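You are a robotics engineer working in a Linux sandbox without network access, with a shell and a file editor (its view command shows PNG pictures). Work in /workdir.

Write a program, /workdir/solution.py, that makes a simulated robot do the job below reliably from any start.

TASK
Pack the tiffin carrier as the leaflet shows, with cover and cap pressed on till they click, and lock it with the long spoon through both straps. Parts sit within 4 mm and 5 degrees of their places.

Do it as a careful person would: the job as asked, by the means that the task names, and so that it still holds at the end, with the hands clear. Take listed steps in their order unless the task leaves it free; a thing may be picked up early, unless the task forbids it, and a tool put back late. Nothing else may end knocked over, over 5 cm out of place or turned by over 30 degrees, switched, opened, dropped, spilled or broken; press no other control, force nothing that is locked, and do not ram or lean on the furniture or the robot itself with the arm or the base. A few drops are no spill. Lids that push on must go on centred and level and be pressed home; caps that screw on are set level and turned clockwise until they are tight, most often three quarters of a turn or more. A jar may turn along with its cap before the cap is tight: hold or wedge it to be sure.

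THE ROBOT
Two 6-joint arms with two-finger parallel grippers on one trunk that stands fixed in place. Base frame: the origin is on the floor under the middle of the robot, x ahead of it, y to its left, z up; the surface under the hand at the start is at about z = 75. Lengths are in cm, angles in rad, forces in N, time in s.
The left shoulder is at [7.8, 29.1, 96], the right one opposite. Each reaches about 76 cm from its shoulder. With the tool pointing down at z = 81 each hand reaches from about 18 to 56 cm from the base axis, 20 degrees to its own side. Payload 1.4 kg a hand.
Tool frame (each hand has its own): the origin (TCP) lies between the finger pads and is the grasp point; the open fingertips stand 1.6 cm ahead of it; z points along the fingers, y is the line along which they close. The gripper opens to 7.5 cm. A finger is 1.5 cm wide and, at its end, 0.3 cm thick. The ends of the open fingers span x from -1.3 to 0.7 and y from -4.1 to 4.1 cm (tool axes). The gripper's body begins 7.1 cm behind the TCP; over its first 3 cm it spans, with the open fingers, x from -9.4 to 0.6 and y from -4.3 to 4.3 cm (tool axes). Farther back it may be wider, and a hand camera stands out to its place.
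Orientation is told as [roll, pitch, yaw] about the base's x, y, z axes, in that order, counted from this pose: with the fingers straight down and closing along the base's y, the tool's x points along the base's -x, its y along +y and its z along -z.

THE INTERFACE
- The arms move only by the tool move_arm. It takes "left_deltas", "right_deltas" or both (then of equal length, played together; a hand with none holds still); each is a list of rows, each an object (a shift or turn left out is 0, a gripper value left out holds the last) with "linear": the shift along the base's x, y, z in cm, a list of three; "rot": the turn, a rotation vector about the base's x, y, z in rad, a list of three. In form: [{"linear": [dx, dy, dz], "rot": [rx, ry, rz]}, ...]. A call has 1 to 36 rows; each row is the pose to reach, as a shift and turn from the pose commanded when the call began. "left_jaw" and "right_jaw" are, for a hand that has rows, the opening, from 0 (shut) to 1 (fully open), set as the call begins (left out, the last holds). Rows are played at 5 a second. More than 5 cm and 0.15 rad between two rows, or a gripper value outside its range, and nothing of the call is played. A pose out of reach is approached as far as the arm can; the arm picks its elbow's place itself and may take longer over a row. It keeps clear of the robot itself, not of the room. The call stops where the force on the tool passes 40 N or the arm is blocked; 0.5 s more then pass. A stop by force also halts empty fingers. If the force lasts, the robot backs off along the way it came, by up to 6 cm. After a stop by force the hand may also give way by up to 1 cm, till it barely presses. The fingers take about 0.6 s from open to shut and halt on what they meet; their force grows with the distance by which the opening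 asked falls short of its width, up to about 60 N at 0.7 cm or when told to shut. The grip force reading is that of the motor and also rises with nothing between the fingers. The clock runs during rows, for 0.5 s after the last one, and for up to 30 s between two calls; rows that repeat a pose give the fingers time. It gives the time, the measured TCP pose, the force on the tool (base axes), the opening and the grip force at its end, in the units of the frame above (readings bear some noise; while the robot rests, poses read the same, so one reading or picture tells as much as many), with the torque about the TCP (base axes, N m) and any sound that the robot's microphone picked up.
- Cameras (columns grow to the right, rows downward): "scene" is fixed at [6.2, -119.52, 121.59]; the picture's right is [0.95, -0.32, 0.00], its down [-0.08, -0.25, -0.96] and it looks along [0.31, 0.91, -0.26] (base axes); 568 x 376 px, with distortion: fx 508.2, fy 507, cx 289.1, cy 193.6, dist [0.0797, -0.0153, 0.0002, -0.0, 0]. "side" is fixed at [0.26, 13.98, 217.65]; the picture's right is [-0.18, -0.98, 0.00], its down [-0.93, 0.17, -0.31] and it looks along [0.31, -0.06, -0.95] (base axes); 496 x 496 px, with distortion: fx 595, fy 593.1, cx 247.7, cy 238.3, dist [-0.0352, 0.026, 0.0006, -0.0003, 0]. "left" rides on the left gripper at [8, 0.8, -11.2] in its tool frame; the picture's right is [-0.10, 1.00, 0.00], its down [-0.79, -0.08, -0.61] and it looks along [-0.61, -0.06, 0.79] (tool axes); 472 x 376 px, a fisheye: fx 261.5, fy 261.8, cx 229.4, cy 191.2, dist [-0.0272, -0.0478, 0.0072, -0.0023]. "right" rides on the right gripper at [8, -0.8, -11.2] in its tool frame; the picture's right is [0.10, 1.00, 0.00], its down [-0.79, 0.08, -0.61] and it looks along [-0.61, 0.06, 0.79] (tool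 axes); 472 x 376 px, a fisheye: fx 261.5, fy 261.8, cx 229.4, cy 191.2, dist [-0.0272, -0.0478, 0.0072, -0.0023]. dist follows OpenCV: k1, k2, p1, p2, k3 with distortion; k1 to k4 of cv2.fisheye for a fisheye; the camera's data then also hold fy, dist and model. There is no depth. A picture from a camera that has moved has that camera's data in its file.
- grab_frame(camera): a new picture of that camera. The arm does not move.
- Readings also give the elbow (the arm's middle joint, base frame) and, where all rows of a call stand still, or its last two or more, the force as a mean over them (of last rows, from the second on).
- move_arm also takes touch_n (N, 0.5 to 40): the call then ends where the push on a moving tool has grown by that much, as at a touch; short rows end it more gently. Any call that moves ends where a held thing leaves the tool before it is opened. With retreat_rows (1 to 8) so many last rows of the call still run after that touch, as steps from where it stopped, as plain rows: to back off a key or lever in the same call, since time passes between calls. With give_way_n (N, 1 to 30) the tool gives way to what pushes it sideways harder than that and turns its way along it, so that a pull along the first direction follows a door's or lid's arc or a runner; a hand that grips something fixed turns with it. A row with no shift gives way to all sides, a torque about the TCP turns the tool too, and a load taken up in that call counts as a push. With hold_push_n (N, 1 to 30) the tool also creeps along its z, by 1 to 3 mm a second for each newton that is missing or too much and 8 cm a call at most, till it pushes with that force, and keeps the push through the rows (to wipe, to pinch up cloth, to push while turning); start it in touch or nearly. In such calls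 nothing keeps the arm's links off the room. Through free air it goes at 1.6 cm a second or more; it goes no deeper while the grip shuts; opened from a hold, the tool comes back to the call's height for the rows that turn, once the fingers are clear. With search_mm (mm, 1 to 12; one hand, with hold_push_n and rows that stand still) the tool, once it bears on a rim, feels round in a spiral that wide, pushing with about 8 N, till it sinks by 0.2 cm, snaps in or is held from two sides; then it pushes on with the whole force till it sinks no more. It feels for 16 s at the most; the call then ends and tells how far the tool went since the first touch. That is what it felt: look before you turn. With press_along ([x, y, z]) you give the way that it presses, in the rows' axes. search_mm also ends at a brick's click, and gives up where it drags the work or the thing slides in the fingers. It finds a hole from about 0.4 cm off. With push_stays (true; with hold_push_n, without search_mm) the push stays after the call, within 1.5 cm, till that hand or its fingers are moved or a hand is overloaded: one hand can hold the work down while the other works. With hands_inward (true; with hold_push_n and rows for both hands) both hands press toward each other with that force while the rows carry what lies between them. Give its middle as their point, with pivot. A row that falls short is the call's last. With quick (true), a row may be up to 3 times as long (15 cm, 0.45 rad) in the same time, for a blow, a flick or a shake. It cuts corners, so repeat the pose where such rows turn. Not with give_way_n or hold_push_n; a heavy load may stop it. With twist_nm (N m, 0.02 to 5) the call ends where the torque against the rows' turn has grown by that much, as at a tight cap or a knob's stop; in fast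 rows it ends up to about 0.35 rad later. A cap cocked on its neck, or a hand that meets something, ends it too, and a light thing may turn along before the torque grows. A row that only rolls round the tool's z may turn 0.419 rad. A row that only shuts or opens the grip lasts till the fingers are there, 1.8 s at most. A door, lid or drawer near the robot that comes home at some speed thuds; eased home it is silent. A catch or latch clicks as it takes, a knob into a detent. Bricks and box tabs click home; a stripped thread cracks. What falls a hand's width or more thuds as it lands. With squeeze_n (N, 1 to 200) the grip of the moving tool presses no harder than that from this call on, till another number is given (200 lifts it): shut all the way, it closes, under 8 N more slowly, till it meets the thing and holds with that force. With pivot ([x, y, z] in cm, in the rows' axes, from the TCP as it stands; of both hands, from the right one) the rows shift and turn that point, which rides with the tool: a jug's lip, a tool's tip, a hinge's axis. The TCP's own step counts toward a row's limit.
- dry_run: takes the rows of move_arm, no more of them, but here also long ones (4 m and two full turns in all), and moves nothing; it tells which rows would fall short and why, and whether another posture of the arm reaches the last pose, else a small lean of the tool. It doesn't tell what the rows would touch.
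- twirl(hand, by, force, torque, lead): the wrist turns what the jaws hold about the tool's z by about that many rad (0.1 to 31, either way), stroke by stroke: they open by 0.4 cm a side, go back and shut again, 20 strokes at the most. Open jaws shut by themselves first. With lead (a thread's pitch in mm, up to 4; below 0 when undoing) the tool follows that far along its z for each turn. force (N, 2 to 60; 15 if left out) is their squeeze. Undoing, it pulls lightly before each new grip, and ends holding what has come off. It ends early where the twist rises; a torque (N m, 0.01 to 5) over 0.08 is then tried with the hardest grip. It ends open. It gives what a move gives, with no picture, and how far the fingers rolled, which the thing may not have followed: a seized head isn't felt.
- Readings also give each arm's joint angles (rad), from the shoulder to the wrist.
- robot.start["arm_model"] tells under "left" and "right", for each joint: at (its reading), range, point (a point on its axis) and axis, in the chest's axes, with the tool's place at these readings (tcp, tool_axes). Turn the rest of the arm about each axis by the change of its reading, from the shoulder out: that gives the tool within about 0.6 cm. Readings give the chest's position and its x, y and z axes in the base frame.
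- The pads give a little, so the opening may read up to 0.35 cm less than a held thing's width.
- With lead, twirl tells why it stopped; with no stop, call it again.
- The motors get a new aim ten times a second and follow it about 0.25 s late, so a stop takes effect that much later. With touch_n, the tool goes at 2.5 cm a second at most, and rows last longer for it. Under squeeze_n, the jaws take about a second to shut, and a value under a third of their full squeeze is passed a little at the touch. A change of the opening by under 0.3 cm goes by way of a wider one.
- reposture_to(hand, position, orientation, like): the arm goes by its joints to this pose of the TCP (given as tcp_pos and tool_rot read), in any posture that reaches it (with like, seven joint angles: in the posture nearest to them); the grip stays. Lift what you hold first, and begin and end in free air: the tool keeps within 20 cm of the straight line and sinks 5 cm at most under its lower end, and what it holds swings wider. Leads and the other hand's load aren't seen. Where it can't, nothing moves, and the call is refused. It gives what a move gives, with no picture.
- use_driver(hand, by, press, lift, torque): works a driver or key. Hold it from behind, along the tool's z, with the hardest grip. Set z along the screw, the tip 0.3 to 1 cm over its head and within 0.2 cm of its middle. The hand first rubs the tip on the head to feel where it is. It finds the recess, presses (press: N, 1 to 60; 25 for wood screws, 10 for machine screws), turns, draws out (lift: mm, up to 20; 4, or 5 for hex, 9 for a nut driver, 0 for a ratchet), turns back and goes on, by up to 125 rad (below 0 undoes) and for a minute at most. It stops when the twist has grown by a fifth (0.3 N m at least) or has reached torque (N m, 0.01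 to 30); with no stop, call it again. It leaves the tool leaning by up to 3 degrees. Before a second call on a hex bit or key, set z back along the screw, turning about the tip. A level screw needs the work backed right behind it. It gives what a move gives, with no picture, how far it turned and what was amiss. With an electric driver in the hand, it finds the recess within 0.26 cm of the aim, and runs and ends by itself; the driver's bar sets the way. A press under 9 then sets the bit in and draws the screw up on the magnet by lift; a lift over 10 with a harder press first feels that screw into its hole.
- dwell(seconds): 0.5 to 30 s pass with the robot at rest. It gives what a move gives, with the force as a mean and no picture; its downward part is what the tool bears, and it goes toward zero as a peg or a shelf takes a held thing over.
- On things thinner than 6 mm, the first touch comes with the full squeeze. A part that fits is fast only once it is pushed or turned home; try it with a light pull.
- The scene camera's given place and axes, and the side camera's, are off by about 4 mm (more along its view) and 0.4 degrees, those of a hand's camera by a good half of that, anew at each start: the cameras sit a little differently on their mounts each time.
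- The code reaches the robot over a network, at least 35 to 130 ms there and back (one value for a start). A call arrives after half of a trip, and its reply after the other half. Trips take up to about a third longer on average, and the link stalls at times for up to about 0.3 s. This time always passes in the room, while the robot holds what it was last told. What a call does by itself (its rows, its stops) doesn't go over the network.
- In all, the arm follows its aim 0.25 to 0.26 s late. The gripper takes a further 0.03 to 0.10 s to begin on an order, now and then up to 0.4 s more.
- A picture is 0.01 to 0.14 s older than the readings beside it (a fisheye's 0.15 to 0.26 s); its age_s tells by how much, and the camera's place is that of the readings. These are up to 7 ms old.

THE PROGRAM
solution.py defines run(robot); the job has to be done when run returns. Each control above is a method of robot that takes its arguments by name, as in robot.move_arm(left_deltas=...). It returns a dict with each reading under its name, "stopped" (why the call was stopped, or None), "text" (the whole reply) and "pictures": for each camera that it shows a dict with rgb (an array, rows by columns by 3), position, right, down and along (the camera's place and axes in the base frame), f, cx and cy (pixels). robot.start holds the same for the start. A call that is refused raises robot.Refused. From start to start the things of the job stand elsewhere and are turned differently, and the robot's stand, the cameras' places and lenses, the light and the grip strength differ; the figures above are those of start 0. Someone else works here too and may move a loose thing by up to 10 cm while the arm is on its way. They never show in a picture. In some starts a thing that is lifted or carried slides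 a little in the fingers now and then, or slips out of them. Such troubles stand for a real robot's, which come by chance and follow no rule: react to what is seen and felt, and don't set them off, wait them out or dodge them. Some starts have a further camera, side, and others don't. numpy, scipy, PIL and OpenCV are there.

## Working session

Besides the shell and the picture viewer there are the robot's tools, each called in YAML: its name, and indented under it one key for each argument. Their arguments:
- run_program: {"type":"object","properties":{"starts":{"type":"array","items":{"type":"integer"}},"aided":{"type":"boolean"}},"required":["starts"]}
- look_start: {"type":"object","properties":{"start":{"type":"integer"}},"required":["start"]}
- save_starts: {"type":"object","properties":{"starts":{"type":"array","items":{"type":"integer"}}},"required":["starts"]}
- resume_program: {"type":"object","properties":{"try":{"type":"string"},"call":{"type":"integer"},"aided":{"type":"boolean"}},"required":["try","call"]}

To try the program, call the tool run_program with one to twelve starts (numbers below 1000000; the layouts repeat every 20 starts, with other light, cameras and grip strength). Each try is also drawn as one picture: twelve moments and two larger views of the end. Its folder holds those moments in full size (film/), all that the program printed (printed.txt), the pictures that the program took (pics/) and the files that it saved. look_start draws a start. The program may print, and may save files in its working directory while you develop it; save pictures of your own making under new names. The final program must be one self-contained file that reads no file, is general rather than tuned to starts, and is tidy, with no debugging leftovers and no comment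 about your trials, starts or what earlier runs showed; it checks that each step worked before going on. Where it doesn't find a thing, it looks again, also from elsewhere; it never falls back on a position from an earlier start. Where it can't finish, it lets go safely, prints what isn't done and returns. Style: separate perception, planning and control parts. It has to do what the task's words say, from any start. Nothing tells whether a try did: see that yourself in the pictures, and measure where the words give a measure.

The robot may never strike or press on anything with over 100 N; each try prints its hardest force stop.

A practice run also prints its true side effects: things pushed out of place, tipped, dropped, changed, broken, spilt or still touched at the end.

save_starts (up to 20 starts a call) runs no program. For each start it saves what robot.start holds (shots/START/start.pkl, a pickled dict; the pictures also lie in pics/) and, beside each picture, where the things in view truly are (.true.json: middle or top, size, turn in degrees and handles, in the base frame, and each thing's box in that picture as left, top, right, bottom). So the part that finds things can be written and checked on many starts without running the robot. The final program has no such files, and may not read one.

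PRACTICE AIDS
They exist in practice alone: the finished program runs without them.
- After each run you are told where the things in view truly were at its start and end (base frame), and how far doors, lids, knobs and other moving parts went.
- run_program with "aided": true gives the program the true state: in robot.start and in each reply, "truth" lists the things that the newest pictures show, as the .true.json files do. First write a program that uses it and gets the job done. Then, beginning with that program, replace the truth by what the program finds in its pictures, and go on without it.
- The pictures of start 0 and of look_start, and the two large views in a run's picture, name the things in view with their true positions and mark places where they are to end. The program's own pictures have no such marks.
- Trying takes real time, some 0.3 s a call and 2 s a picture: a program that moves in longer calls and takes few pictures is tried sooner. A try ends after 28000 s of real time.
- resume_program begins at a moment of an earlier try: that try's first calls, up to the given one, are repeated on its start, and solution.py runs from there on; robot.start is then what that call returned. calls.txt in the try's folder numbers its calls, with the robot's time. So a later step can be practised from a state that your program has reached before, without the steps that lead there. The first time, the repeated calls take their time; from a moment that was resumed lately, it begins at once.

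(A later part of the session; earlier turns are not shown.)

```bash
cd /workdir; cat src/e_kinematics.py src/h_grips.py src/k_arm.py
```

```text
# ======================================================================================
# The arm's joints: heading, three pitches, the wrist's swing and its roll.
# ======================================================================================

def about(axis, angles):
    """Turns about the x, y or z axis (0, 1, 2) for an array of angles."""
    i, j = (axis + 1) % 3, (axis + 2) % 3
    R = np.zeros(np.shape(angles) + (3, 3))
    R[..., axis, axis] = 1
    R[..., i, i] = R[..., j, j] = np.cos(angles)
    R[..., j, i] = np.sin(angles)
    R[..., i, j] = -R[..., j, i]
    return R


class Kinematics:
    AXES = (2, 1, 1, 1, 0, 2)
    LINK_MASSES = (0.0, 1.5, 1.0, 0.45, 0.4, 0.7)
    BALLS = np.array([(10.2, 0, -11.6, 0.4)] + [(x, side * y, z, radius) for side in (1, -1)
                                                for x, y, z, radius in ((-1.2, 3, -2, 1.8), (-1, 5.3, -7, 1.1), (-6.5, 6, -7.6, 2))])

    def __init__(self, start, hand):
        model, chest = start['arm_model'][hand], np.array(start['chest position'], float)
        used = [i for i, axis in enumerate(model['axis']) if np.linalg.norm(axis) > 0.5]
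        points, axes = np.array(model['point'])[used] + chest, unit(np.array(model['axis'])[used])
        tool = pose(np.array(model['tcp']) + chest, Rotation.from_matrix(np.array(model['tool_axes']).T).as_matrix())
        wrist = points[5] + axes[5] * ((points[4] - points[5]) @ axes[5])
        self.base = np.array([points[0, 0], points[0, 1], points[1, 2]])
        self.links = [np.linalg.norm(points[1] - self.base) * X]
        self.links += [np.linalg.norm(b - a) * Z for a, b in ((points[1], points[2]), (points[2], points[3]), (points[3], wrist))]
        self.links += [0 * Z, -apply(inverse(tool), wrist) * (1, 0, 1)]
        joints = self.solve(tool)
        sense = np.sign((self.chain(joints)[2] * axes).sum(1))
        spare = np.array(model['range'])[used] - np.array(model['at'])[used, None]
        self.limits = np.sort(joints[:, None] + sense[:, None] * spare, axis=1)

    def chain(self, joints):
        """The tool's pose, and the place and axis of each joint."""
        joints = np.asarray(joints, float)
        R, at = np.eye(3), self.base + np.zeros(joints.shape[:-1] + (3,))
        points, axes = [], []
        for i, axis in enumerate(self.AXES):
            R = R @ about(axis, joints[..., i])
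            points.append(at)
            axes.append(R[..., axis])
            at = at + R @ self.links[i]
        return poses_of(at, R), np.stack(points, -2), np.stack(axes, -2)

    def tool(self, joints):
        return self.chain(joints)[0]

    def solve(self, tool):
        """The joints for tool poses; out of reach the elbow's angle is below zero."""
        R = tool[..., :3, :3]
        wrist = tool[..., :3, 3] - R @ self.links[5] - self.base
        heading = np.arctan2(wrist[..., 1], wrist[..., 0])
        M = about(2, -heading) @ R
        pitch = np.arctan2(M[..., 0, 2], M[..., 2, 2]) % (2 * np.pi)
        upper, fore, short = (self.links[i][2] for i in (1, 2, 3))
        out = np.hypot(wrist[..., 0], wrist[..., 1]) - self.links[0][0] - short * np.sin(pitch)
        up = wrist[..., 2] - short * np.cos(pitch)
        cos = (out ** 2 + up ** 2 - upper ** 2 - fore ** 2) / (2 * upper * fore)
        elbow = np.where(cos > 1, 1 - cos, np.arccos(np.clip(cos, -1, 1)))
        shoulder = np.arctan2(out, up) - np.arctan2(fore * np.sin(elbow), upper + fore * np.cos(elbow))
        return np.stack([heading, shoulder, elbow, pitch - shoulder - elbow,
                         -np.arcsin(np.clip(M[..., 1, 2], -1, 1)), np.arctan2(M[..., 1, 0], M[..., 1, 1])], -1)

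    def wrist(self, tool):
        """For tool poses, those of the last link before the wrist's swing, with its origin in the wrist."""
        joints = self.solve(tool)
        return tool @ pose(-self.links[5]) @ poses_of(0, about(2, -joints[..., 5]) @ about(0, -joints[..., 4]))

    def room(self, joints):
        """How far the nearest joint is from its limit; a nearly straight elbow counts as one."""
        spare = np.minimum(joints - self.limits[:, 0], self.limits[:, 1] - joints).min(-1)
        return np.minimum(spare, 0.6 * (joints[..., 2] - 0.25))

    def body_gap(self, tools):
        """How far the gripper and its camera stay from the shoulders and from the platform under them."""
        x, y, z = np.moveaxis(tools[..., :3, :3] @ self.BALLS[:, :3].T + tools[..., :3, 3:], -2, 0)
        shoulders = np.maximum(np.hypot(x - self.base[0], np.abs(y) - abs(self.base[1])) - 6, z - self.base[2] - 5.8)
        platform = np.maximum(x - self.base[0] - 10.3, z - self.base[2] + 9.3)
        return (np.minimum(shoulders, platform) - self.BALLS[:, 3]).min(-1)

    def jacobian(self, joints):
        """The tool's twist for each joint."""
        tool, points, axes = self.chain(joints)
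        R = tool[:3, :3]
        return np.vstack([(np.cross(axes, tool[:3, 3] - points) @ R).T, (axes @ R).T])

    def weight_torques(self, joints, load):
        """Roughly what the links and a load (kg) at the tool put on each joint, in N m."""
        tool, points, axes = self.chain(joints)
        centres = np.vstack([(points[:5] + points[1:]) / 2, apply(tool, (-4.2, 0, -9.5)), tool[:3, 3]])
        masses = np.append(self.LINK_MASSES, load)
        return np.array([-0.0981 * axes[j] @ np.cross(masses[j:] @ (centres[j:] - points[j]), Z) for j in range(6)])


# ======================================================================================
# Planning 1: where the parts belong, how they can be gripped, and what room they take.
# ======================================================================================

WIDTHS = {'frame': 0.3, 'cover': 2 * KNOB_RADIUS, 'cap': 2 * CAP_RADIUS, 'pot': 2 * POT_RADIUS, 'lid': 0.78,
          'spoon': 2 * BOWL_RADII[1], **{tin: 0.3 for tin in TINS}}
MASSES = {'frame': 0.35, 'dal': 0.21, 'cover': 0.02, 'rice': 0.19, 'bread': 0.1, 'pot': 0.03, 'cap': 0.01, 'lid': 0.08, 'spoon': 0.03}
GRIP_SPARE, RELEASE_SPARE = 2.0, 1.0
TIN_MOUTH = np.vstack([ring(4.5, z, 110) for z in (2.2, 3.1)] + [ring(radius, TIN_HEIGHT, 110) for radius in np.arange(4.5, 6.1, 0.25)])
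SPOON_RESTS = corners((-6, 4.3), np.linspace(-1.6, 1.6, 5), (-0.2, -0.8))


def grip_at(point, heading, lean, tip, roll=0.0):
    """The tool's pose with its pads on a point and its fingertips at a height."""
    R = tool_axes(heading, lean, roll)
    height = tip + 1.6 * np.cos(lean) + 0.7 * abs(np.sin(lean)) + 2 * abs(np.sin(roll))
    return pose(point + R[:, 2] * (height - point[2]) / R[2, 2], R)


@functools.lru_cache(None)
def grips_of(name):
    """Tool poses in the thing's axes, and a cost for how much less sure each grip is."""
    leans, sides, grips = (0.0, 0.15, 0.3, 0.45, 0.6, 0.75), (np.pi / 2, -np.pi / 2), []
    if name in TINS:
        for side, off, way, lean in itertools.product(sides, (-0.35, -0.17, 0, 0.17, 0.35), sides, leans):
            wall = turn(Z * (side + off)) @ (4.62, 0, 3.3)
            grips.append((grip_at(wall, side + off + way, lean, 2.5), abs(off) + 3 * (lean - 0.3) ** 2))
    elif name in ROUND:
        height, tips = {'cover': (1.0, (0.58,)), 'cap': (0.6, (0.22, 0.4)), 'pot': (1.9, (1.2, 1.6))}[name]
        for heading, lean, tip in itertools.product(np.arange(24) * np.pi / 12, (-0.15,) + leans, tips):
            grips.append((grip_at(Z * height, heading, lean, tip), 4 * (lean - 0.2) ** 2 + 3 * (tip - tips[0])))
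    elif name == 'lid':
        grips = [(grip_at(Z * LID_BAR, way, lean, 2.2), 3 * (lean - 0.2) ** 2) for way in sides for lean in leans]
    elif name == 'frame':
        for x, way, lean in itertools.product((1, -1), sides, leans + (0.9,)):
            grips.append((grip_at(np.array([x * np.mean(STRAP_FACES), 0, 12.8]), way, lean, 11.6), 3 * (lean - 0.3) ** 2))
    else:
        for way, off, lean, (roll, tip) in itertools.product((np.pi, 0), (0, 0.3, -0.3, 0.55, -0.55), leans[1:],
                                                             ((0, -1.15), (0.15, -1.15), (-0.15, -1.15), (0, -0.6), (0, -0.33))):
            cost = 3 * abs(off) + 12 * abs(roll) + (3 * (lean - 0.45) ** 2 if tip < -1 else 2 + 6 * (tip + 0.6) + 3 * lean)
            grips.append((grip_at(BOWL, way + off, lean, tip, roll), cost))
    return np.array([grip for grip, _ in grips]), np.array([cost for _, cost in grips])


def odd_grips(name, place):
    """The same for a cap or pot in any attitude: across its width, or across the top of a cap that stands on edge."""
    axis, middle, grips = place[:3, 2], apply(place, Z * HEIGHTS[name] / 2), []
    top = middle + RADII[name] * unit(Z - axis * axis[2])
    for heading, lean in itertools.product(np.arctan2(axis[1], axis[0]) + np.arange(24) * np.pi / 12, np.arange(-0.6, 0.8, 0.15)):
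        ahead, across = turn(Z * heading).T[:2]
        askew = abs(across @ axis)
        if askew < 0.3:
            for depth, off in itertools.product((0.1, 0.35, 0.7), (0, 0.3, -0.3, 0.6, -0.6)):
                grips.append((grip_at(middle + off * ahead, heading, lean, middle[2] - depth - RADII[name] * askew),
                              20 * askew ** 2 + 6 * off ** 2 + 6 * (0.7 - depth) * (1.1 - abs(axis[2]))))
        elif askew > 0.85 and name == 'cap' and abs(lean) < 0.4:
            for depth, off in itertools.product((0.25, 0.5, 0.8, 1.2), (0, 0.3, -0.3)):
                grips.append((grip_at(top + off * across, heading, lean, top[2] - depth), 10 * (1 - askew) + 3 * (1.2 - depth) + 3 * lean ** 2))
    return inverse(place) @ np.array([grip for grip, _ in grips]), np.array([cost for _, cost in grips])


def width_of(name, grip):
    """How wide a thing is between the fingers."""
    return CAP_HEIGHT if name == 'cap' and abs(grip[2, 1]) > 0.7 else WIDTHS[name]


def unsteadiness(name, tilts):
    """A cost for letting go of a cap or pot that is tilted; it is 6 where it would no longer fall upright."""
    return 6 * np.square(tilts / np.arctan2(RADII[name], HEIGHTS[name] / 2))


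@functools.lru_cache(None)
def cloud_of(name):
    """Points on those parts of a thing that a hand could run into."""
    if name == 'frame':
        heights = np.linspace(0.6, STRAP_TOP, 19)
        return np.vstack([corners((5.65, -5.65), (-0.8, 0.8), heights), ring(PLATE_RADIUS, PLATE, 16)])
    if name == 'spoon':
        return np.vstack([spaced((-8, 0, 0.1), (5, 0, 0.1), 0.8), corners((SPOON_TIP,), (-0.3, 0.3), (0.1,)), ring(1, 0, 10) * BOWL_RADII + BOWL])
    if name == 'lid':
        return np.vstack([ring(LID_RADIUS, 0.5, 24), corners((6.2, -6.2), (-1.2, 1.2), (0.7,)),
                          corners((0,), np.linspace(-2.3, 2.3, 6), (2.4, LID_BAR + 0.3))])
    if name in TINS:
        rolls = corners((-2, -1, 0, 1, 2), (-3.1, -2.4, 2.4, 3.1), (1.7,) if name == 'bread' else ())
        return np.vstack([ring(TIN_RADIUS, TIN_HEIGHT, 32), ring(TIN_RADIUS, 1.5, 16), corners((6.2, -6.2), (-1.2, 1.2), TIN_EARS[1:]), rolls])
    if name == 'cover':
        return np.vstack([ring(COVER_RADIUS, COVER_HEIGHT, 24), ring(KNOB_RADIUS, KNOB_TOP, 6)])
    return np.vstack([ring(RADII[name], HEIGHTS[name], 16), ring(RADII[name], 0, 16)])


@functools.lru_cache(None)
def bulk_of(name):
    """A convex solid around a thing."""
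    points = cloud_of(name)
    outline = points[ConvexHull(points[:, :2]).vertices][::2 if name != 'spoon' else 1]
    ends = points[np.abs(points[:, 0]) > 5.5]
    zs = (-0.5, 0.3) if name == 'spoon' else (0, points[:, 2].max())
    return Block(np.vstack([np.vstack([outline, ends]) * (1, 1, 0) + Z * z for z in zs]))


def spine_of(name):
    """Points within a thing's radius of which all of it lies, seen from above."""
    return spaced((-8, 0, 0), (7.5, 0, 0), 1.5) if name == 'spoon' else np.zeros((1, 3))


def seat_poses(name):
    """The equally good poses of a part in the axes of what it sits on."""
    yaws = np.arange(24) * np.pi / 12 if name in ROUND else (0, np.pi)
    return np.array([upright((0, 0, 0), yaw) @ pose(SEATS[name][1]) for yaw in yaws])


def seat_error(name, local):
    """How far a part, posed in the axes of what it sits on, is shifted and turned from its seat."""
    miss = min((twist_between(seat, local) for seat in seat_poses(name)), key=lambda twist: np.linalg.norm(twist[3:]))
    return float(np.linalg.norm(miss[:3])), tilt_of(local) if name in ROUND else float(np.linalg.norm(miss[3:]))


def awkwardness(name, seats):
    """A cost, by hand and seat, for feeding the spoon in from another side than the hand's own, where the other hand can't watch."""
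    return 3 * (name == 'spoon') * np.square(1 - np.multiply.outer((1, -1), seats[..., 1, 0]))


def gates_of(name):
    """The narrow places on a part's way in: how far before the seat each comes, and the points of the part that meet it."""
    if name == 'spoon':
        return [(x - SPOON_TIP - SEATS[name][1][0], SPOON_TIP * X[None]) for x in (STRAP_FACES[1], -STRAP_FACES[0])]
    if name in EARED:
        ear = (LID_EARS if name == 'lid' else TIN_EARS)[0]
        return [(STRAP_TOP - ear - seat_height(name), corners((5.6, -5.6), (0,), (ear,)))]
    return [({'cover': TIN_HEIGHT, 'pot': RING_TOP, 'cap': POT_HEIGHT}[name] - SEATS[name][1][2], ring(RADII[name], 0, 8))]


def run_up(name):
    """The straight way by which a part comes to its seat, from the seat back to its start, in the part's axes."""
    if name == 'spoon':
        return X * (gates_of(name)[0][0] + 2.5)
    return Z * ((seat_height('lid') + 1.5 if name in ROLLING else STRAP_TOP + 1.2) - seat_height(name))


# ======================================================================================
# Control 1: an arm that follows joint paths in spite of its friction.
# ======================================================================================

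class Friction:
    """A moving joint stops short of its command by a load's share plus a drag against its way."""
    SCATTER = np.array([2.0, 2.8, 3.2, 3.0, 3.0, 2.5]) * 1e-3

    def __init__(self):
        self.terms = np.array([[0, 0, 0, 0, 0, 0], [5, 13, 11, 8.5, 7, 7.5]]).T * 1e-3
        self.spread = np.tile(np.diag([3e-3, 2.5e-3]) ** 2, (6, 1, 1))

    def lag(self, side):
        return self.terms[:, 0] + side * self.terms[:, 1]

    def doubt(self, load, drag=0.0):
        self.spread[:, 0, 0] += np.square(load)
        self.spread[:, 1, 1] += np.square(drag)

    def learn(self, lag, side, moved):
        for j in np.flatnonzero(moved):
            row = np.array([1.0, side[j]])
            variance = row @ self.spread[j] @ row + self.SCATTER[j] ** 2
            gain = self.spread[j] @ row / variance
            self.terms[j] += gain * np.clip(lag[j] - row @ self.terms[j], -3 * np.sqrt(variance), 3 * np.sqrt(variance))
            self.spread[j] -= np.outer(gain, row @ self.spread[j])


class Arm:
    MOST_ROWS, FULL_OPENING, FULL_SQUEEZE, STILL = 36, 7.5, 200, 0.002
    STIFFNESS = np.array([80, 80, 80, 10, 10, 10.0])

    def __init__(self, robot, hand):
        self.robot, self.hand = robot, hand
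        self.kinematics = Kinematics(robot.start, hand)
        self.friction = Friction()
        self.side, self.bend, self.astray, self.clicked = np.zeros(6), np.zeros(6), False, False
        self.load, self.load_centre = 0.0, np.zeros(3)
        self.read(robot.start)
        self.command = self.joints.copy()

    def read(self, reply):
        def value(name):
            return reply[self.hand + '_' + name]
        self.reading = value('tcp_pos'), value('tool_rot'), value('joint angles')
        axes = Rotation.from_euler('xyz', value('tool_rot')).as_matrix() @ TOOL_DOWN
        self.joints = self.kinematics.solve(pose(value('tcp_pos'), axes))
        self.opening, self.force = float(value('opening')), np.array(value('force'), float)

    def posture(self):
        return Posture(self.joints, self.side, self.opening, self.load)

    def rows(self, commands):
        """Rows for joint commands; their turns run on beyond half a turn without a jump."""
        start, turned, rows = self.kinematics.tool(self.command), np.zeros(3), []
        for tool in self.kinematics.tool(np.array(commands)):
            short = turn_of(tool[:3, :3] @ start[:3, :3].T)
            turned = min(short, short - 2 * np.pi * unit(short), key=lambda way: np.linalg.norm(way - turned))
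            rows.append({'linear': (tool[:3, 3] - start[:3, 3]).tolist(), 'rot': turned.tolist()})
        return rows

    def divided(self, commands):
        """The commands, with more put in where a step would be too long for one row."""
        for before, after in zip([self.command] + commands[:-1], commands):
            step = twist_between(*self.kinematics.tool(np.array([before, after])))
            yield from np.linspace(before, after, int(max(np.linalg.norm(step[:3]) / 4.6, np.linalg.norm(step[3:]) / 0.14)) + 2)[1:]

    def send(self, commands, opening=None, **options):
        """Plays joint commands, one a row; returns why it stopped early, or None."""
        commands = list(self.divided(commands))[:self.MOST_ROWS]
        options[self.hand + '_deltas'] = self.rows(commands)
        if opening is not None:
            options[self.hand + '_jaw'] = float(np.clip(opening / self.FULL_OPENING, 0, 1))
        try:
            reply = self.robot.move_arm(**options)
        except self.robot.Refused as refusal:
            self.astray = True
            return str(refusal)
        self.read(reply)
        self.command = np.array(commands[-1])
        self.clicked |= bool(re.search(r'heard:.*(snap|click)', reply['text']))
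        complaint = re.search(r'out of reach|leant on something', reply['text'])
        stopped = reply.get('stopped') or (complaint and 'the %s arm: %s' % (self.hand, complaint.group()))
        if stopped:
            self.command, self.bend, self.astray = self.joints.copy(), np.zeros(6), True
            self.friction.doubt(0.008)
        return stopped or None

    def lead_for(self, joints, force, point):
        """How far the commands must lead the soft joints for an upward force (N) at a point of the tool."""
        tool, points, axes = self.kinematics.chain(joints)
        return 0.01 * force * np.cross(axes, apply(tool, point) - points)[:, 2] / self.STIFFNESS

    def follow(self, path, play, free=True, **options):
        """Leads each joint by its lag, play and load, so that the links follow the path. In free air the lags are learnt."""
        before, farthest = self.joints, self.joints + play * self.side
        command, commands, run = self.command - self.bend, [], np.zeros(6)
        for links in path:
            step = links - farthest
            moving = (np.abs(step) > self.STILL) | ((step * self.side > 0) & (run > 0))
            run = np.where(moving, np.where(step * self.side > 0, run, 0) + np.abs(step), run)
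            self.side = np.where(moving, np.sign(step), self.side)
            farthest = np.where(moving, links, farthest)
            command = np.where(moving, links - play * self.side + self.friction.lag(self.side), command)
            self.bend = self.lead_for(links, 9.81 * self.load, self.load_centre)
            commands.append(command + self.bend)
        stopped = self.send(commands + commands[-1:], **options)
        travel = min(1.0, float(np.linalg.norm(self.joints - before)))
        self.friction.doubt(2.5e-3 * np.sqrt(travel) + 2e-4, 1e-3 * np.sqrt(travel))
        if free and not stopped:
            self.friction.learn(command - self.joints, self.side, run > 0.007)
        return stopped

    def grip(self, opening, rows=4, **options):
        return self.send([self.command] * rows, opening, **options)

    def press(self, force, point):
        """Stays in place and presses down with a force (N) at a point of the tool."""
        bend = self.lead_for(self.joints, -force, point)
        commands = list(np.linspace(self.command, self.command + bend - self.bend, 7)[1:])
        self.bend = bend
        return self.send(commands + commands[-1:])

    def bear(self, load, centre=(0, 0, 0)):
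        """From now on the hand carries this mass (kg), with its centre at this point of the tool."""
        self.friction.doubt(0.3 * self.lead_for(self.joints, 9.81 * (load - self.load), centre))
        self.load, self.load_centre = load, np.array(centre, float)

    def recall(self):
        """After a stop the commanded pose is unknown; this sets it to where the arm is."""
        position, orientation, like = self.reading
        joints, self.astray = self.joints.copy(), False
        try:
            self.read(self.robot.reposture_to(hand=self.hand, position=position, orientation=orientation, like=like))
        except self.robot.Refused:
            return
        self.command, self.bend = joints, np.zeros(6)
        self.friction.terms[:, 0] = 0
        self.friction.doubt(0.004)
```

```bash
cd /workdir; sed -n 1,250p src/i_plan.py
```

```text
# ======================================================================================
# Planning 2: choosing hands, grips, free spots and routes.
# ======================================================================================

def gaps(solids, places, points, reach=4.0):
    """For each place of a set of convex solids, about how far the nearest of some points is, up to a reach."""
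    corner = np.vstack([solid.points for solid in solids])
    middle, half = (corner.max(0) + corner.min(0)) / 2, np.ptp(corner, axis=0) / 2 + reach
    least = np.full(len(places), reach)
    for first in range(0, len(places), 200):
        some = places[first:first + 200]
        centres = some[:, :3, :3] @ middle + some[:, :3, 3]
        near = points[(np.abs(points - centres.mean(0)) < np.abs(centres - centres.mean(0)).max(0) + np.linalg.norm(half)).all(1)]
        local = (some[:, :3, :3].transpose(0, 2, 1) @ (near.T - centres[:, :, None])).astype(np.float32)
        place, point = np.nonzero((np.abs(local) < half[:, None]).all(1))
        within = (local[place, :, point] + middle).T
        for solid in solids:
            np.minimum.at(least, first + place, (solid.planes[:, :3] @ within + solid.planes[:, 3:]).max(0))
    return least


def vertices(solids, places):
    points = np.vstack([solid.points[solid.hull.vertices] for solid in solids])
    return points @ places[:, :3, :3].transpose(0, 2, 1) + places[:, None, :3, 3]


def tightness(gap, least, comfortable):
    """No cost where there is comfortable room, 3 at the least room, endless below that."""
    return np.where(gap > least, 3 * np.square(np.clip((comfortable - gap) / (comfortable - least), 0, 1)), np.inf)


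def spines(name, poses):
    return spine_of(name) @ poses[:, :3, :3].transpose(0, 2, 1) + poses[:, None, :3, 3]


def free_room(name, poses, points):
    """How far the nearest of some points would be from a thing in each pose."""
    return KDTree(points[:, :2]).query(spines(name, poses)[..., :2])[0].min(1) - RADII[name]


class Lattice:
    """The ways between two tool poses. A node gives the share of the swing round the arm's foot, the distance from it, and the height."""
    MOVES = [move for move in itertools.product((0, 1), (-1, 0, 1), (-1, 0, 1)) if any(move)]

    def __init__(self, start, target, foot):
        self.foot = foot
        (self.bearing, r0, z0, self.yaw, self.tilt), (bearing, r1, z1, yaw, tilt) = self._polar(start), self._polar(target)
        self.swing, self.spin, self.retilt = bearing - self.bearing, yaw - self.yaw, turn_of(self.tilt.T @ tilt)
        self.scales = np.array([np.linalg.norm([45 * self.swing, 14 * self.spin, *(20 * self.retilt), 0.1]), 1, 1])
        axes = np.linspace(0, 1, int(self.scales[0] / 3) + 2), self._levels(r0, r1, np.arange(18, 63, 3.0)), self._levels(z0, z1, np.arange(78, 104, 2.0))
        self.nodes = np.stack(np.meshgrid(*axes, indexing='ij'), -1).reshape(-1, 3)
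        self.first, self.last = self.nearest(np.arange(len(self.nodes)), np.array([(0, r0, z0), (1, r1, z1)]))
        index = np.pad(np.arange(len(self.nodes)).reshape([len(axis) for axis in axes]), 1, constant_values=-1)
        links = np.hstack([(index.ravel(), np.roll(index, np.negative(move), (0, 1, 2)).ravel()) for move in self.MOVES])
        self.links = links[:, (links >= 0).all(0)]

    def _polar(self, tool):
        """Bearing, distance and height from the foot, the heading beyond that bearing, and the tilt that is left."""
        x, y = tool[:2, 3] - self.foot[:2]
        bearing, heading = np.arctan2(y, x), np.arctan2(-tool[0, 1], tool[1, 1])
        return bearing, np.hypot(x, y), tool[2, 3], wrap(heading - bearing), turn(-Z * heading) @ tool[:3, :3]

    @staticmethod
    def _levels(a, b, regular):
        return np.unique(np.append(regular[np.minimum(np.abs(regular - a), np.abs(regular - b)) > 0.8], (a, b)))

    def tools(self, nodes):
        share, distance, height = nodes.T
        bearing = self.bearing + share * self.swing
        places = np.stack([self.foot[0] + distance * np.cos(bearing), self.foot[1] + distance * np.sin(bearing), height], -1)
        tilts = self.tilt @ Rotation.from_rotvec(share[:, None] * self.retilt).as_matrix()
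        return poses_of(places, about(2, bearing + self.yaw + share * self.spin) @ tilts)

    def nearest(self, among, points):
        return np.array(among)[np.linalg.norm((self.nodes[among] - points[:, None]) * self.scales, axis=-1).argmin(1)]

    def cheapest(self, tolls):
        """The numbers of the nodes on the cheapest way, or None."""
        a, b = self.links[:, np.isfinite(tolls[self.links]).all(0)]
        places = np.column_stack([self.tools(self.nodes)[:, :3, 3], 0.5 * self.scales[0] * self.nodes[:, 0]])
        costs = (np.linalg.norm(places[a] - places[b], axis=1) + 1e-6) * (tolls[a] + tolls[b])
        before = dijkstra(csr_matrix((costs, (a, b)), (len(tolls),) * 2), indices=self.first, return_predecessors=True)[1]
        path = [self.last]
        while before[path[0]] >= 0:
            path.insert(0, before[path[0]])
        return path if path[0] == self.first else None

    def rounded(self, path, passes):
        """Steps of about a centimetre along a way, with its corners rounded."""
        keys = self.nodes[path]
        lengths = np.append(0, np.cumsum(np.linalg.norm(np.diff(keys, axis=0) * self.scales, axis=1) + 1e-6))
        steps = np.stack([np.interp(np.linspace(0, lengths[-1], int(lengths[-1]) + 3), lengths, column) for column in keys.T], -1)
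        for _ in range(passes):
            steps[1:-1] = (steps[:-2] + steps[1:-1] + steps[2:]) / 3
        return steps


class Transfer:
    """A thing, the hand and grip to take it with, and the pose to bring it to, if that is known yet; final if that is its seat."""

    def __init__(self, name, hand, grip, goal, cost, final=False, spare=GRIP_SPARE):
        self.name, self.hand, self.grip, self.goal, self.cost, self.final, self.spare = name, hand, grip, goal, cost, final, spare


class Planner:
    HOVER, BERTH = 6.0, 3.0
    WRIST = Block(corners((-8.8, 2.9), (-3.7, 3.7), (-10, 2.6)))

    def __init__(self, world):
        self.world = world
        self.fixtures, self.barred, self.failed = np.zeros((0, 3)), [], []

    def distrust(self, name, grips):
        """A cost, by hand and grip, for being like a grip that has failed."""
        costs = np.zeros((len(HANDS), len(grips)))
        for transfer in self.failed:
            alike = np.linalg.norm((grips - transfer.grip)[:, :3, :3], axis=(1, 2)) < 0.4
            costs[HANDS.index(transfer.hand)] += 0.6 * alike * (transfer.name == name)
        return costs

    def held_amiss(self, name):
        """Whether a thing is in a grip that has failed more than once, or the pot in one so low that the fingers would meet its ring."""
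        holder, grip = self.world.parent[name], self.grips(name)[0]
        if holder not in HANDS:
            return False
        low = name == 'pot' and vertices(hand_solids(WIDTHS[name])[:4], grip)[..., 2].min() < gates_of(name)[0][0] + 0.05
        return low or self.distrust(name, grip)[HANDS.index(holder), 0] > 1

    def joints(self, hand, tools):
        """The true joint angles for tool poses in the room."""
        return self.world.kinematics[hand].solve(inverse(self.world.stand(hand)) @ tools)

    def room(self, hand, tools):
        """How much spare the arm has, in rad at its joints; its own body and the poses that it could not pass count alike."""
        arm = self.world.kinematics[hand]
        room = np.minimum(arm.room(self.joints(hand, tools) - self.world.joint_error(hand)), 0.07 * arm.body_gap(tools))
        for barred in (tool for holder, tool in self.barred if holder == hand):
            room = np.minimum(room, 0.07 * (np.linalg.norm((tools - barred) * (6, 6, 6, 1), axis=(-2, -1)) - 1.5))
        return room

    def strain(self, hand, tools):
        return tightness(self.room(hand, tools), 0.06, 0.35)

    def obstacles(self, but=()):
        world = self.world
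        clouds = [apply(world.pose(name), cloud_of(name)) for name in world.local
                  if name not in BOARDS and name not in but and world.parent[name] not in HANDS]
        return np.vstack(clouds + [self.fixtures])

    def floor_gap(self, points):
        return (points[..., 2] - TABLE - BOARD * (self.world.over_boards(points) > -0.25)).min(-1)

    def footroom(self, hand, tool):
        """How far a hand could sink from a pose till it, or what it holds, meets the table or a board."""
        world = self.world
        points = [vertices([bulk_of(name)], (tool @ world.local[name])[None]) for name in world.children(hand)]
        return float(self.floor_gap(np.hstack(points + [vertices(hand_solids(world.postures[hand].opening), tool[None])]))[0])

    def trespass(self, points):
        """Beyond the boards stand other things, which are not mapped."""
        beyond = self.world.beyond_boards(points) - 1 - 0.4 * np.maximum(points[..., 2] - TABLE - 10, 0)
        return 0.15 * np.square(np.maximum(beyond, 0)).max(-1)

    def overhang(self, points, care=0.1):
        """A cost for holding a thing where it would fall off the table, and with some care for where it might bounce off."""
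        short = self.world.before_boards(points)
        return np.clip(short, 0, 6) + care * np.clip(short + 0.7 * (points[..., 2] - TABLE - 2), 0, 10)

    def crowding(self, tools, opening, points):
        """A cost, by pose, for the gripper being close to some points or to the table."""
        solids = hand_solids(opening)
        body = vertices(solids[4:], tools)
        return (tightness(gaps(solids, tools, points), 0.2, 1.8) + tightness(self.floor_gap(body), 0.8, 3) + self.trespass(body)
                + tightness(self.floor_gap(vertices(solids[:4], tools)), 0.08, 0.15))

    def brushing(self, tools, points):
        """The same, by hand and pose, for the wrist."""
        return np.array([tightness(self.wrist_gap(hand, tools, points), 1.0, 3.5) for hand in HANDS])

    def grips(self, name):
        """The grips to choose from, with their costs by hand; a held thing has only the one."""
        holder = self.world.parent[name]
        if holder in HANDS:
            return inverse(self.world.local[name])[None], np.array([[0 if hand == holder else np.inf] for hand in HANDS])
        grips, costs = grips_of(name)
        return grips, costs + self.distrust(name, grips)

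    def lift(self, name):
        """How far straight up the fingers have to go from a thing to be clear."""
        return self.HOVER if self.world.parent[name] is None or name == 'spoon' else max(self.HOVER, run_up(name)[2])

    def headroom(self, hand):
        """How far an empty hand should rise to be above the things around it."""
        tool, points = self.world.pose(hand), self.obstacles()
        near = points[np.linalg.norm(points[:, :2] - tool[:2, 3], axis=1) < 7]
        rises = np.arange(0, near[:, 2].max(initial=TABLE + 3) + 3.5 - tool[2, 3], 0.5)
        return max((rise for rise in rises if self.room(hand, shifted(tool, Z * rise)) > 0.02), default=0.0)

    def stands_level(self, name):
        return self.world.parent[name] is None and tilt_of(self.world.pose(name)) < 0.03

    def effort(self, name, places, way, spare, points=None):
        """The cost, by hand, place and grip, of holding a thing anywhere on a straight way from these places."""
        tools = places[:, None] @ self.grips(name)[0]
        ways = np.reshape(way, (-1, 1, 3)) + 0 * tools[..., :3, 3]
        _, first, back = np.unique(np.round(tools.reshape(-1, 16), 2) + 0.0, axis=0, return_index=True, return_inverse=True)
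        shape, tools, ways = tools.shape[:2], tools.reshape(-1, 4, 4)[first], ways.reshape(-1, 3)[first]

        def at(share, chosen=slice(None)):
            moved = tools[chosen].copy()
            moved[:, :3, 3] += share * ways[chosen]
            return moved
        costs = np.array([np.maximum(self.strain(hand, at(0)), self.strain(hand, at(1))) for hand in HANDS])
        useful = np.isfinite(costs).any(0)
        if points is not None and useful.any():
            shares = np.linspace(0, 1, int(np.linalg.norm(ways[0]) / 2.5) + 2)
            costs[:, useful] += np.max([self.crowding(at(share, useful), WIDTHS[name] + spare, points) for share in shares], 0)
            costs[:, useful] += self.brushing(at(0, useful), points)
        return costs[:, back.ravel()].reshape((2,) + shape)

    def picking(self, name, points):
        """The cost, by hand and grip, of taking a thing up from where it is."""
        costs = self.grips(name)[1]
        if self.world.parent[name] in HANDS:
            return costs
        return costs + self.effort(name, self.world.pose(name)[None], Z * self.lift(name), GRIP_SPARE, points)[:, 0]

    def seating(self, name, points):
        seats = self.world.pose(SEATS[name][0]) @ seat_poses(name)
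        costs = self.effort(name, seats, seats[:, :3, :3] @ run_up(name), RELEASE_SPARE, points)
        return seats, costs + (self.overhang((seats @ pose(run_up(name)))[:, :3, 3]) + awkwardness(name, seats))[..., None]

    def _best(self, name, costs, goals, final=False):
        hand, goal, grip = np.unravel_index(np.argmin(costs), costs.shape)
        cost = float(costs[hand, goal, grip])
        return Transfer(name, HANDS[hand], self.grips(name)[0][grip], goals[goal], cost, final) if np.isfinite(cost) else None

    def to_seat(self, name):
        """The best way to take a part straight to its seat, or None."""
        points = self.obstacles(but=[name])
        seats, costs = self.seating(name, points)
        return self._best(name, costs + self.picking(name, points)[:, None], seats, final=True)

    def to_any(self, name, goals, extra):
        """The best way to put a thing down at one of some goals, each with a cost of its own, or None."""
        if not len(goals):
            return None
        points = self.obstacles(but=[name])
```

```bash
cd /workdir; sed -n 251,480p src/i_plan.py
```

```text
        costs = self.picking(name, points)[:, None] + extra[:, None]
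        rough = (costs + self.effort(name, goals, Z * self.HOVER, RELEASE_SPARE)).min((0, 2))
        chosen = np.argsort(rough)[:16]
        return self._best(name, costs[:, chosen] + self.effort(name, goals[chosen], Z * self.HOVER, RELEASE_SPARE, points), goals[chosen])

    def to_spot(self, name, onward=None, shunned=None):
        """The best way to put a thing down on a free spot from which it is easy to go on; onward is that cost by hand and grip."""
        goals = self.spots(name, 3.0, np.arange(0, 2 * np.pi, np.pi / 2 if name in ROUND else np.pi / 6))
        others = self.obstacles(but=[name])
        if shunned is not None:
            others = np.vstack([others, ring(PLATE_RADIUS + 2, 0, 16) + shunned, shunned])
        crowded = tightness(free_room(name, goals, others), 1.5, 5.0)
        goals, crowded = goals[np.isfinite(crowded)], crowded[np.isfinite(crowded)]
        tools = goals[:, None] @ grips_of(name)[0]
        again = np.array([self.strain(hand, tools) for hand in HANDS]) + grips_of(name)[1] + (0 if onward is None else onward[:, None])
        way = np.linalg.norm(goals[:, :3, 3] - self.world.pose(name)[:3, 3], axis=1)
        return self.to_any(name, goals, again.min((0, 2)) + crowded + 0.02 * way)

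    def lies_oddly(self, name):
        """Whether a cap or pot has tumbled, or lies in the carrier beside its seat."""
        world, parent = self.world, self.world.parent[name]
        return name in ROLLING and parent not in HANDS and (tilt_of(world.pose(name)) > 0.2 or (parent and seat_error(name, world.local[name])[0] > 0.8))

    def to_hand(self, name):
        """The best way to take up a part that lies oddly, with a grip that lets it be turned upright; or None."""
        place, points, options = self.world.pose(name), self.obstacles(but=[name]), []
        if self.world.parent[name] is not None:
            points = np.vstack([points, apply(self.world.pose('bread'), TIN_MOUTH)])
        grips, costs = odd_grips(name, place)
        ups = np.array([tool_axes(0, lean, roll)[2] for lean in np.arange(-0.6, 0.8, 0.15) for roll in (-0.75, 0, 0.75)])
        tools, widths = place @ grips, np.array([width_of(name, grip) for grip in grips])
        costs = costs + self.distrust(name, grips) + unsteadiness(name, np.arccos(np.clip((grips[:, 2, :3] @ ups.T).max(1), -1, 1))) / 2
        costs += [np.maximum(self.strain(hand, tools), self.strain(hand, pose(Z * self.lift(name)) @ tools)) for hand in HANDS]
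        for width, spare in itertools.product(set(widths), (GRIP_SPARE, 1.4, 0.9)):
            chosen = np.flatnonzero((widths == width) & np.isfinite(costs).any(0))
            for opening in (width, width + spare / 2):
                chosen = chosen[gaps(hand_solids(opening), tools[chosen], points) > 0.05] if len(chosen) else chosen
            if len(chosen):
                around = np.vstack([points, apply(place, cloud_of(name))])
                total = costs[:, chosen] + np.max([self.crowding(pose(Z * rise) @ tools[chosen], width + spare, around) for rise in (0, 0.7, 2, 4)], 0)
                total += self.brushing(tools[chosen], points)
                hand, best = np.unravel_index(np.argmin(total), total.shape)
                options.append(Transfer(name, HANDS[hand], grips[chosen[best]], None, float(total[hand, best]) - spare / 2, spare=spare))
        return min((option for option in options if np.isfinite(option.cost)), key=lambda option: option.cost, default=None)

    def to_topple(self, name):
        """The best way to put a held cap or pot down aslant, so that it falls upright or else at least onto its side; or None."""
        local, others = self.world.local[name], self.obstacles(but=[name])
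        slants = np.array([pose(0 * Z, tool_axes(0, lean, roll) @ local[:3, :3])
                           for lean in np.arange(-0.9, 1.0, 0.1) for roll in np.arange(-0.9, 1.0, 0.15)])
        slants[:, :2, 3], slants[:, 2, 3] = -slants[:, :2, 2] * HEIGHTS[name] / 2, -(slants[:, 2, :3] @ cloud_of(name).T).min(1)
        spots = self.spots(name, 4.0, np.arange(12) * np.pi / 6)
        crowded = tightness(free_room(name, spots, others), 2.5, 7.0)
        costs = unsteadiness(name, np.arccos(np.clip(slants[:, 2, 2], -1, 1)))
        best = np.argsort(costs + self.crowding(spots[np.argmin(crowded)] @ slants @ inverse(local), WIDTHS[name] + RELEASE_SPARE, others[:0]))[:8]
        way = np.linalg.norm(spots[:, :3, 3] - self.world.pose(name)[:3, 3], axis=1)
        again = np.min([self.strain(hand, np.array([grip_at(place, 0, 0.2, TABLE) for place in spots[:, :3, 3]])) for hand in HANDS], 0)
        return self.to_any(name, (spots[:, None] @ slants[best]).reshape(-1, 4, 4), ((crowded + again + 0.02 * way)[:, None] + costs[best]).ravel())

    def toward_seat(self, name):
        """The next transfer for a part: to its seat, or else to a spot from which that is easier."""
        for other in set(self.world.held()) - {name}:
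            return self.to_spot(other)
        if self.lies_oddly(name):
            return self.to_hand(name)
        direct = None if self.held_amiss(name) else self.to_seat(name)
        if direct and (self.world.parent[name] is not None or direct.cost < (12 if name == 'spoon' else 4)):
            return direct
        if name in self.world.held():
            return self.to_spot(name) or (self.to_topple(name) if name in ROLLING else None)
        relay = self.to_spot(name, self.seating(name, self.obstacles(but=[name]))[1].min(1))
        if relay and (direct is None or relay.cost + 2 < direct.cost):
            return relay
        return direct or self.clear_around(name)

    def clear_around(self, name):
        """Takes the nearest loose part away from a thing that can't be gripped."""
        place = self.world.pose(name)[:3, 3]
        near = sorted((np.linalg.norm(self.world.pose(other)[:3, 3] - place), other) for other in self.loose() if other not in (name, 'spoon'))
        return next(filter(None, (self.to_spot(other, shunned=place) for distance, other in near if distance < 16)), None)

    def loose(self):
        return [name for name in ORDER if self.world.parent[name] is None]

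    def spots(self, name, step, yaws):
        """Poses in which a thing would stand level, on the table or on a board; the spoon's are a little above that."""
        world, radius = self.world, RADII[name] + 0.8
        boards = np.vstack(world.board_corners())
        low, high = boards.min(0) + (2.5, 4, 0), boards.max(0) - (0, 4, 0)
        poses = np.array([upright(place, yaw) for place in corners(*map(np.arange, low[:2], high[:2], (step, step)), (TABLE,)) for yaw in yaws])
        points = spines(name, poses)
        inside = world.over_boards(points)
        level = (inside > radius).all(1) | (inside < -radius).all(1)
        within = (points[..., :2] >= low[:2] - 0.01).all(-1) & (points[..., 1] < high[1]) & (world.beyond_boards(points) < -radius - 1)
        poses[:, 2, 3] += BOARD * (inside[:, 0] > 0) + 2.0 * (name == 'spoon')
        return poses[level & within.all(1)]

    def station_costs(self, stations):
        """For poses of the frame: how hard it is to bring every part there."""
        total, middle = np.zeros(len(stations)), upright((36, 0, TABLE), np.pi / 2)
        for name in self.loose():
            grips, grip_costs = grips_of(name)
            seats = pose(Z * (seat_height(name) - SEATS[name][1][2])) @ seat_poses(name)[::3 if name in ROUND else 1]
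            tools = (middle @ seats)[:, None] @ grips
            fitting = self.crowding(tools.reshape(-1, 4, 4), WIDTHS[name] + RELEASE_SPARE, apply(middle, cloud_of('frame'))).reshape(tools.shape[:2])
            picking = np.minimum(self.picking(name, self.obstacles(but=[name, 'frame'])), grip_costs + (25 if name == 'spoon' else 5))
            easiest = np.full(len(stations), 40.0)
            for hand, costs, awkward in zip(HANDS, picking[:, None] + fitting, awkwardness(name, stations[:, None] @ seats)):
                best = np.argsort(costs.ravel())[:150]
                seat, grip = np.unravel_index(best, costs.shape)
                ends = [stations[:, None] @ (seats[seat] @ pose(share * run_up(name)) @ grips[grip]) for share in (0, 1)]
                starts = (stations[:, None] @ seats[seat] @ pose(run_up(name)))[..., :3, 3]
                strains = np.maximum(*(self.strain(hand, end) for end in ends))
                easiest = np.minimum(easiest, (costs.ravel()[best] + strains + awkward[:, seat] + self.overhang(starts)).min(1))
            total += easiest
        return total

    def toward_station(self):
        """The next transfer that gets the frame to a good place to work at; None once it stands at one."""
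        for other in set(self.world.held()) - {'frame'}:
            return self.to_spot(other)
        world, stations = self.world, self.spots('frame', 2.0, np.arange(8) * np.pi / 8)
        rooms = {name: free_room('frame', stations, apply(world.pose(name), cloud_of(name))) for name in self.loose()}
        crowded = sum(np.minimum(tightness(room, 2.0, 4.5), np.inf if name == 'spoon' else 3.0) for name, room in rooms.items())
        stations, crowded = stations[crowded < 7], crowded[crowded < 7]
        *costs, staying = self.station_costs(np.concatenate([stations, world.pose('frame')[None]]))
        way = np.linalg.norm(stations[:, :3, 3] - world.pose('frame')[:3, 3], axis=1)
        costs = costs + crowded + 1.5 * (stations[:, 2, 3] > TABLE) + 0.05 * way
        move = self.to_any('frame', np.concatenate([stations, stations @ upright((0, 0, 0), np.pi)]), np.tile(costs, 2))
        if self.stands_level('frame') and (move is None or staying < move.cost + 2):
            return None
        for name in self.loose():
            if move and world.parent['frame'] is None and free_room('frame', move.goal[None], apply(world.pose(name), cloud_of(name)))[0] < 2.0:
                return self.to_spot(name, shunned=move.goal[:3, 3])
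        return move

    def arm_points(self, hand):
        """Points on a hand, on what it holds and on its forearm."""
        world = self.world
        tool, joints, _ = world.kinematics[hand].chain(world.true_joints(hand))
        links = [spaced(a, b, 3) + side for a, b in zip(joints[2:4], joints[3:5]) for side in 4 * np.vstack([np.eye(3), -np.eye(3)])]
        held = [apply(world.pose(name), cloud_of(name)) for name in world.children(hand)]
        own = np.vstack([spaced(a, b, 4, 0) for solid in hand_solids(world.postures[hand].opening) for a, b, _, _ in solid.edges()])
        return np.vstack([apply(world.pose(hand), own), *links, *held])

    def wrist_gap(self, hand, tools, points, reach=4.0):
        return gaps([self.WRIST], self.world.kinematics[hand].wrist(tools), points, reach)

    def hand_gap(self, hand, tools, opening, points, reach):
        """How near some points are to a hand and its wrist, at each pose."""
        return np.minimum(gaps(hand_solids(opening), tools, points, reach), self.wrist_gap(hand, tools, points, reach))

    def clearance(self, hand, tools, opening, points, other_arm):
        """The least room, at each pose, around a hand and what it holds; the other arm needs a wider berth than the things."""
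        room = [self.hand_gap(hand, tools, opening, points, 4.0), self.hand_gap(hand, tools, opening, other_arm, 4.0 + self.BERTH) - self.BERTH,
                self.floor_gap(vertices(hand_solids(opening), tools))]
        for name in self.world.children(hand):
            places = tools @ self.world.local[name]
            room += [gaps([bulk_of(name)], places, points), self.floor_gap(vertices([bulk_of(name)], places))]
        return np.min(room, 0)

    def hazard(self, hand, tools, opening):
        """A cost for passing low near things that may have been moved, and for carrying where a fall would do harm."""
        world = self.world
        body = vertices(hand_solids(opening), tools)
        lowest, cost = body[..., 2].min(1), 0.5 * self.trespass(body)
        for name in world.children(hand):
            load = vertices([bulk_of(name)], tools @ world.local[name])
            lowest = np.minimum(lowest, load[..., 2].min(1))
            cost += np.clip(0.4 * (self.floor_gap(load) - 3), 0, 2) + self.overhang(load.mean(1), 0.6)
        near = [np.clip(apply(world.pose(name), cloud_of(name))[:, 2].max() + 2 - lowest, 0, 1)
                * (np.linalg.norm(tools[:, :2, 3] - world.pose(name)[:2, 3], axis=1) < 17) for name in self.loose()]
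        return cost + 2.5 * np.max(near, 0, initial=0)

    def route(self, hand, target, opening):
        """Tool poses from here to a target, round the arm's foot, by the way of least toll; or None."""
        lattice = Lattice(self.world.pose(hand), target, self.world.kinematics[hand].base)
        around, ends = (self.obstacles(), self.arm_points(other_hand(hand))), np.array([self.world.pose(hand), target])
        end_gaps, least_room = self.clearance(hand, ends, opening, *around), min(0.03, self.room(hand, ends).min() - 0.01)

        def tolls(tools, slack):
            """The cost of each centimetre at some poses. Right above its ends a way may be as narrow as it is there."""
            room, toll = self.room(hand, tools), np.full(len(tools), np.inf)
            tools, reached = tools[room > least_room], room > least_room
            gap = self.clearance(hand, tools, opening, *around)
            aside = np.linalg.norm(tools[:, None, :2, 3] - ends[:, :2, 3], axis=-1) + 0.3 * np.abs(tools[:, None, 2, 3] - ends[:, 2, 3])
            narrow = np.where(gap > np.minimum((end_gaps + 0.4 * aside).min(1), 1.0) - slack, 3 * np.square(np.maximum(3 - gap, 0)), np.inf)
            toll[reached] = 1 + narrow + 20 * np.maximum(0.2 - room[reached], 0) + self.hazard(hand, tools, opening)
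            return toll
        toll = tolls(lattice.tools(lattice.nodes), 0.1)
        for _ in range(8):
            path = lattice.cheapest(toll)
            if path is None:
                break
            for rounding in (8, 2):
                steps = lattice.rounded(path, rounding)
                blocked = np.isinf(tolls(lattice.tools(steps), 0.55))
                if not blocked.any():
                    return lattice.tools(steps)
            toll[lattice.nearest(path[1:-1] or path, steps[blocked])] = np.inf
        return None

    def viewpoints(self, hand, point, distance, count, taken=(), across=0 * X, shunned=None):
        """Tool poses from which the camera sees a point clear of the fingers: from different sides, apart from where some views
        were taken, if possible across a direction, and well away from some points."""
        world, foot = self.world, self.world.kinematics[hand].base
        outward = np.arctan2(*(point - foot)[1::-1])
        tools, costs = [], []
        for yaw, lean, farther in itertools.product(np.linspace(-1.5, 1.5, 11), (0.1, 0.3, 0.5, 0.7), (0, 5, 10, 16)):
            R = tool_axes(outward + yaw, lean)
            tools.append(pose(point - R @ (world.mounts[hand][:3, 3] + (distance + farther) * unit(np.array([-0.27, 0, 1]))), R))
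            level = np.linalg.norm(across) * 3 * (0.7 - lean)
            costs.append(0.2 * abs(yaw) + 0.2 * farther + lean + level + 4 * (turn(Z * (outward + yaw))[:, 0] @ across) ** 2)
        tools, chosen, opening = np.array(tools), [], world.postures[hand].opening
        room = self.clearance(hand, tools, opening, self.obstacles(), self.arm_points(other_hand(hand)))
        costs = costs + self.strain(hand, tools) + tightness(room, 1.5, 4)
        if shunned is not None:
            costs += tightness(self.hand_gap(hand, tools, opening, shunned, 10.0), 4.5, 10)
        costs += 0.2 * np.maximum(24 - np.linalg.norm(tools[:, :2, 3] - foot[:2], axis=1), 0)
        for view in taken:
            costs += 0.3 * np.maximum(12 - np.linalg.norm((tools @ world.mounts[hand] - view.picture.given)[:, :3, 3], axis=1), 0)
        while len(chosen) < count and np.isfinite(costs.min()):
            chosen.append(tools[np.argmin(costs)])
            costs[np.abs(tools[:, :3, 1] @ chosen[-1][:3, 1]) > 0.8] = np.inf
        return chosen


def other_hand(hand):
    return HANDS[hand == HANDS[0]]
```

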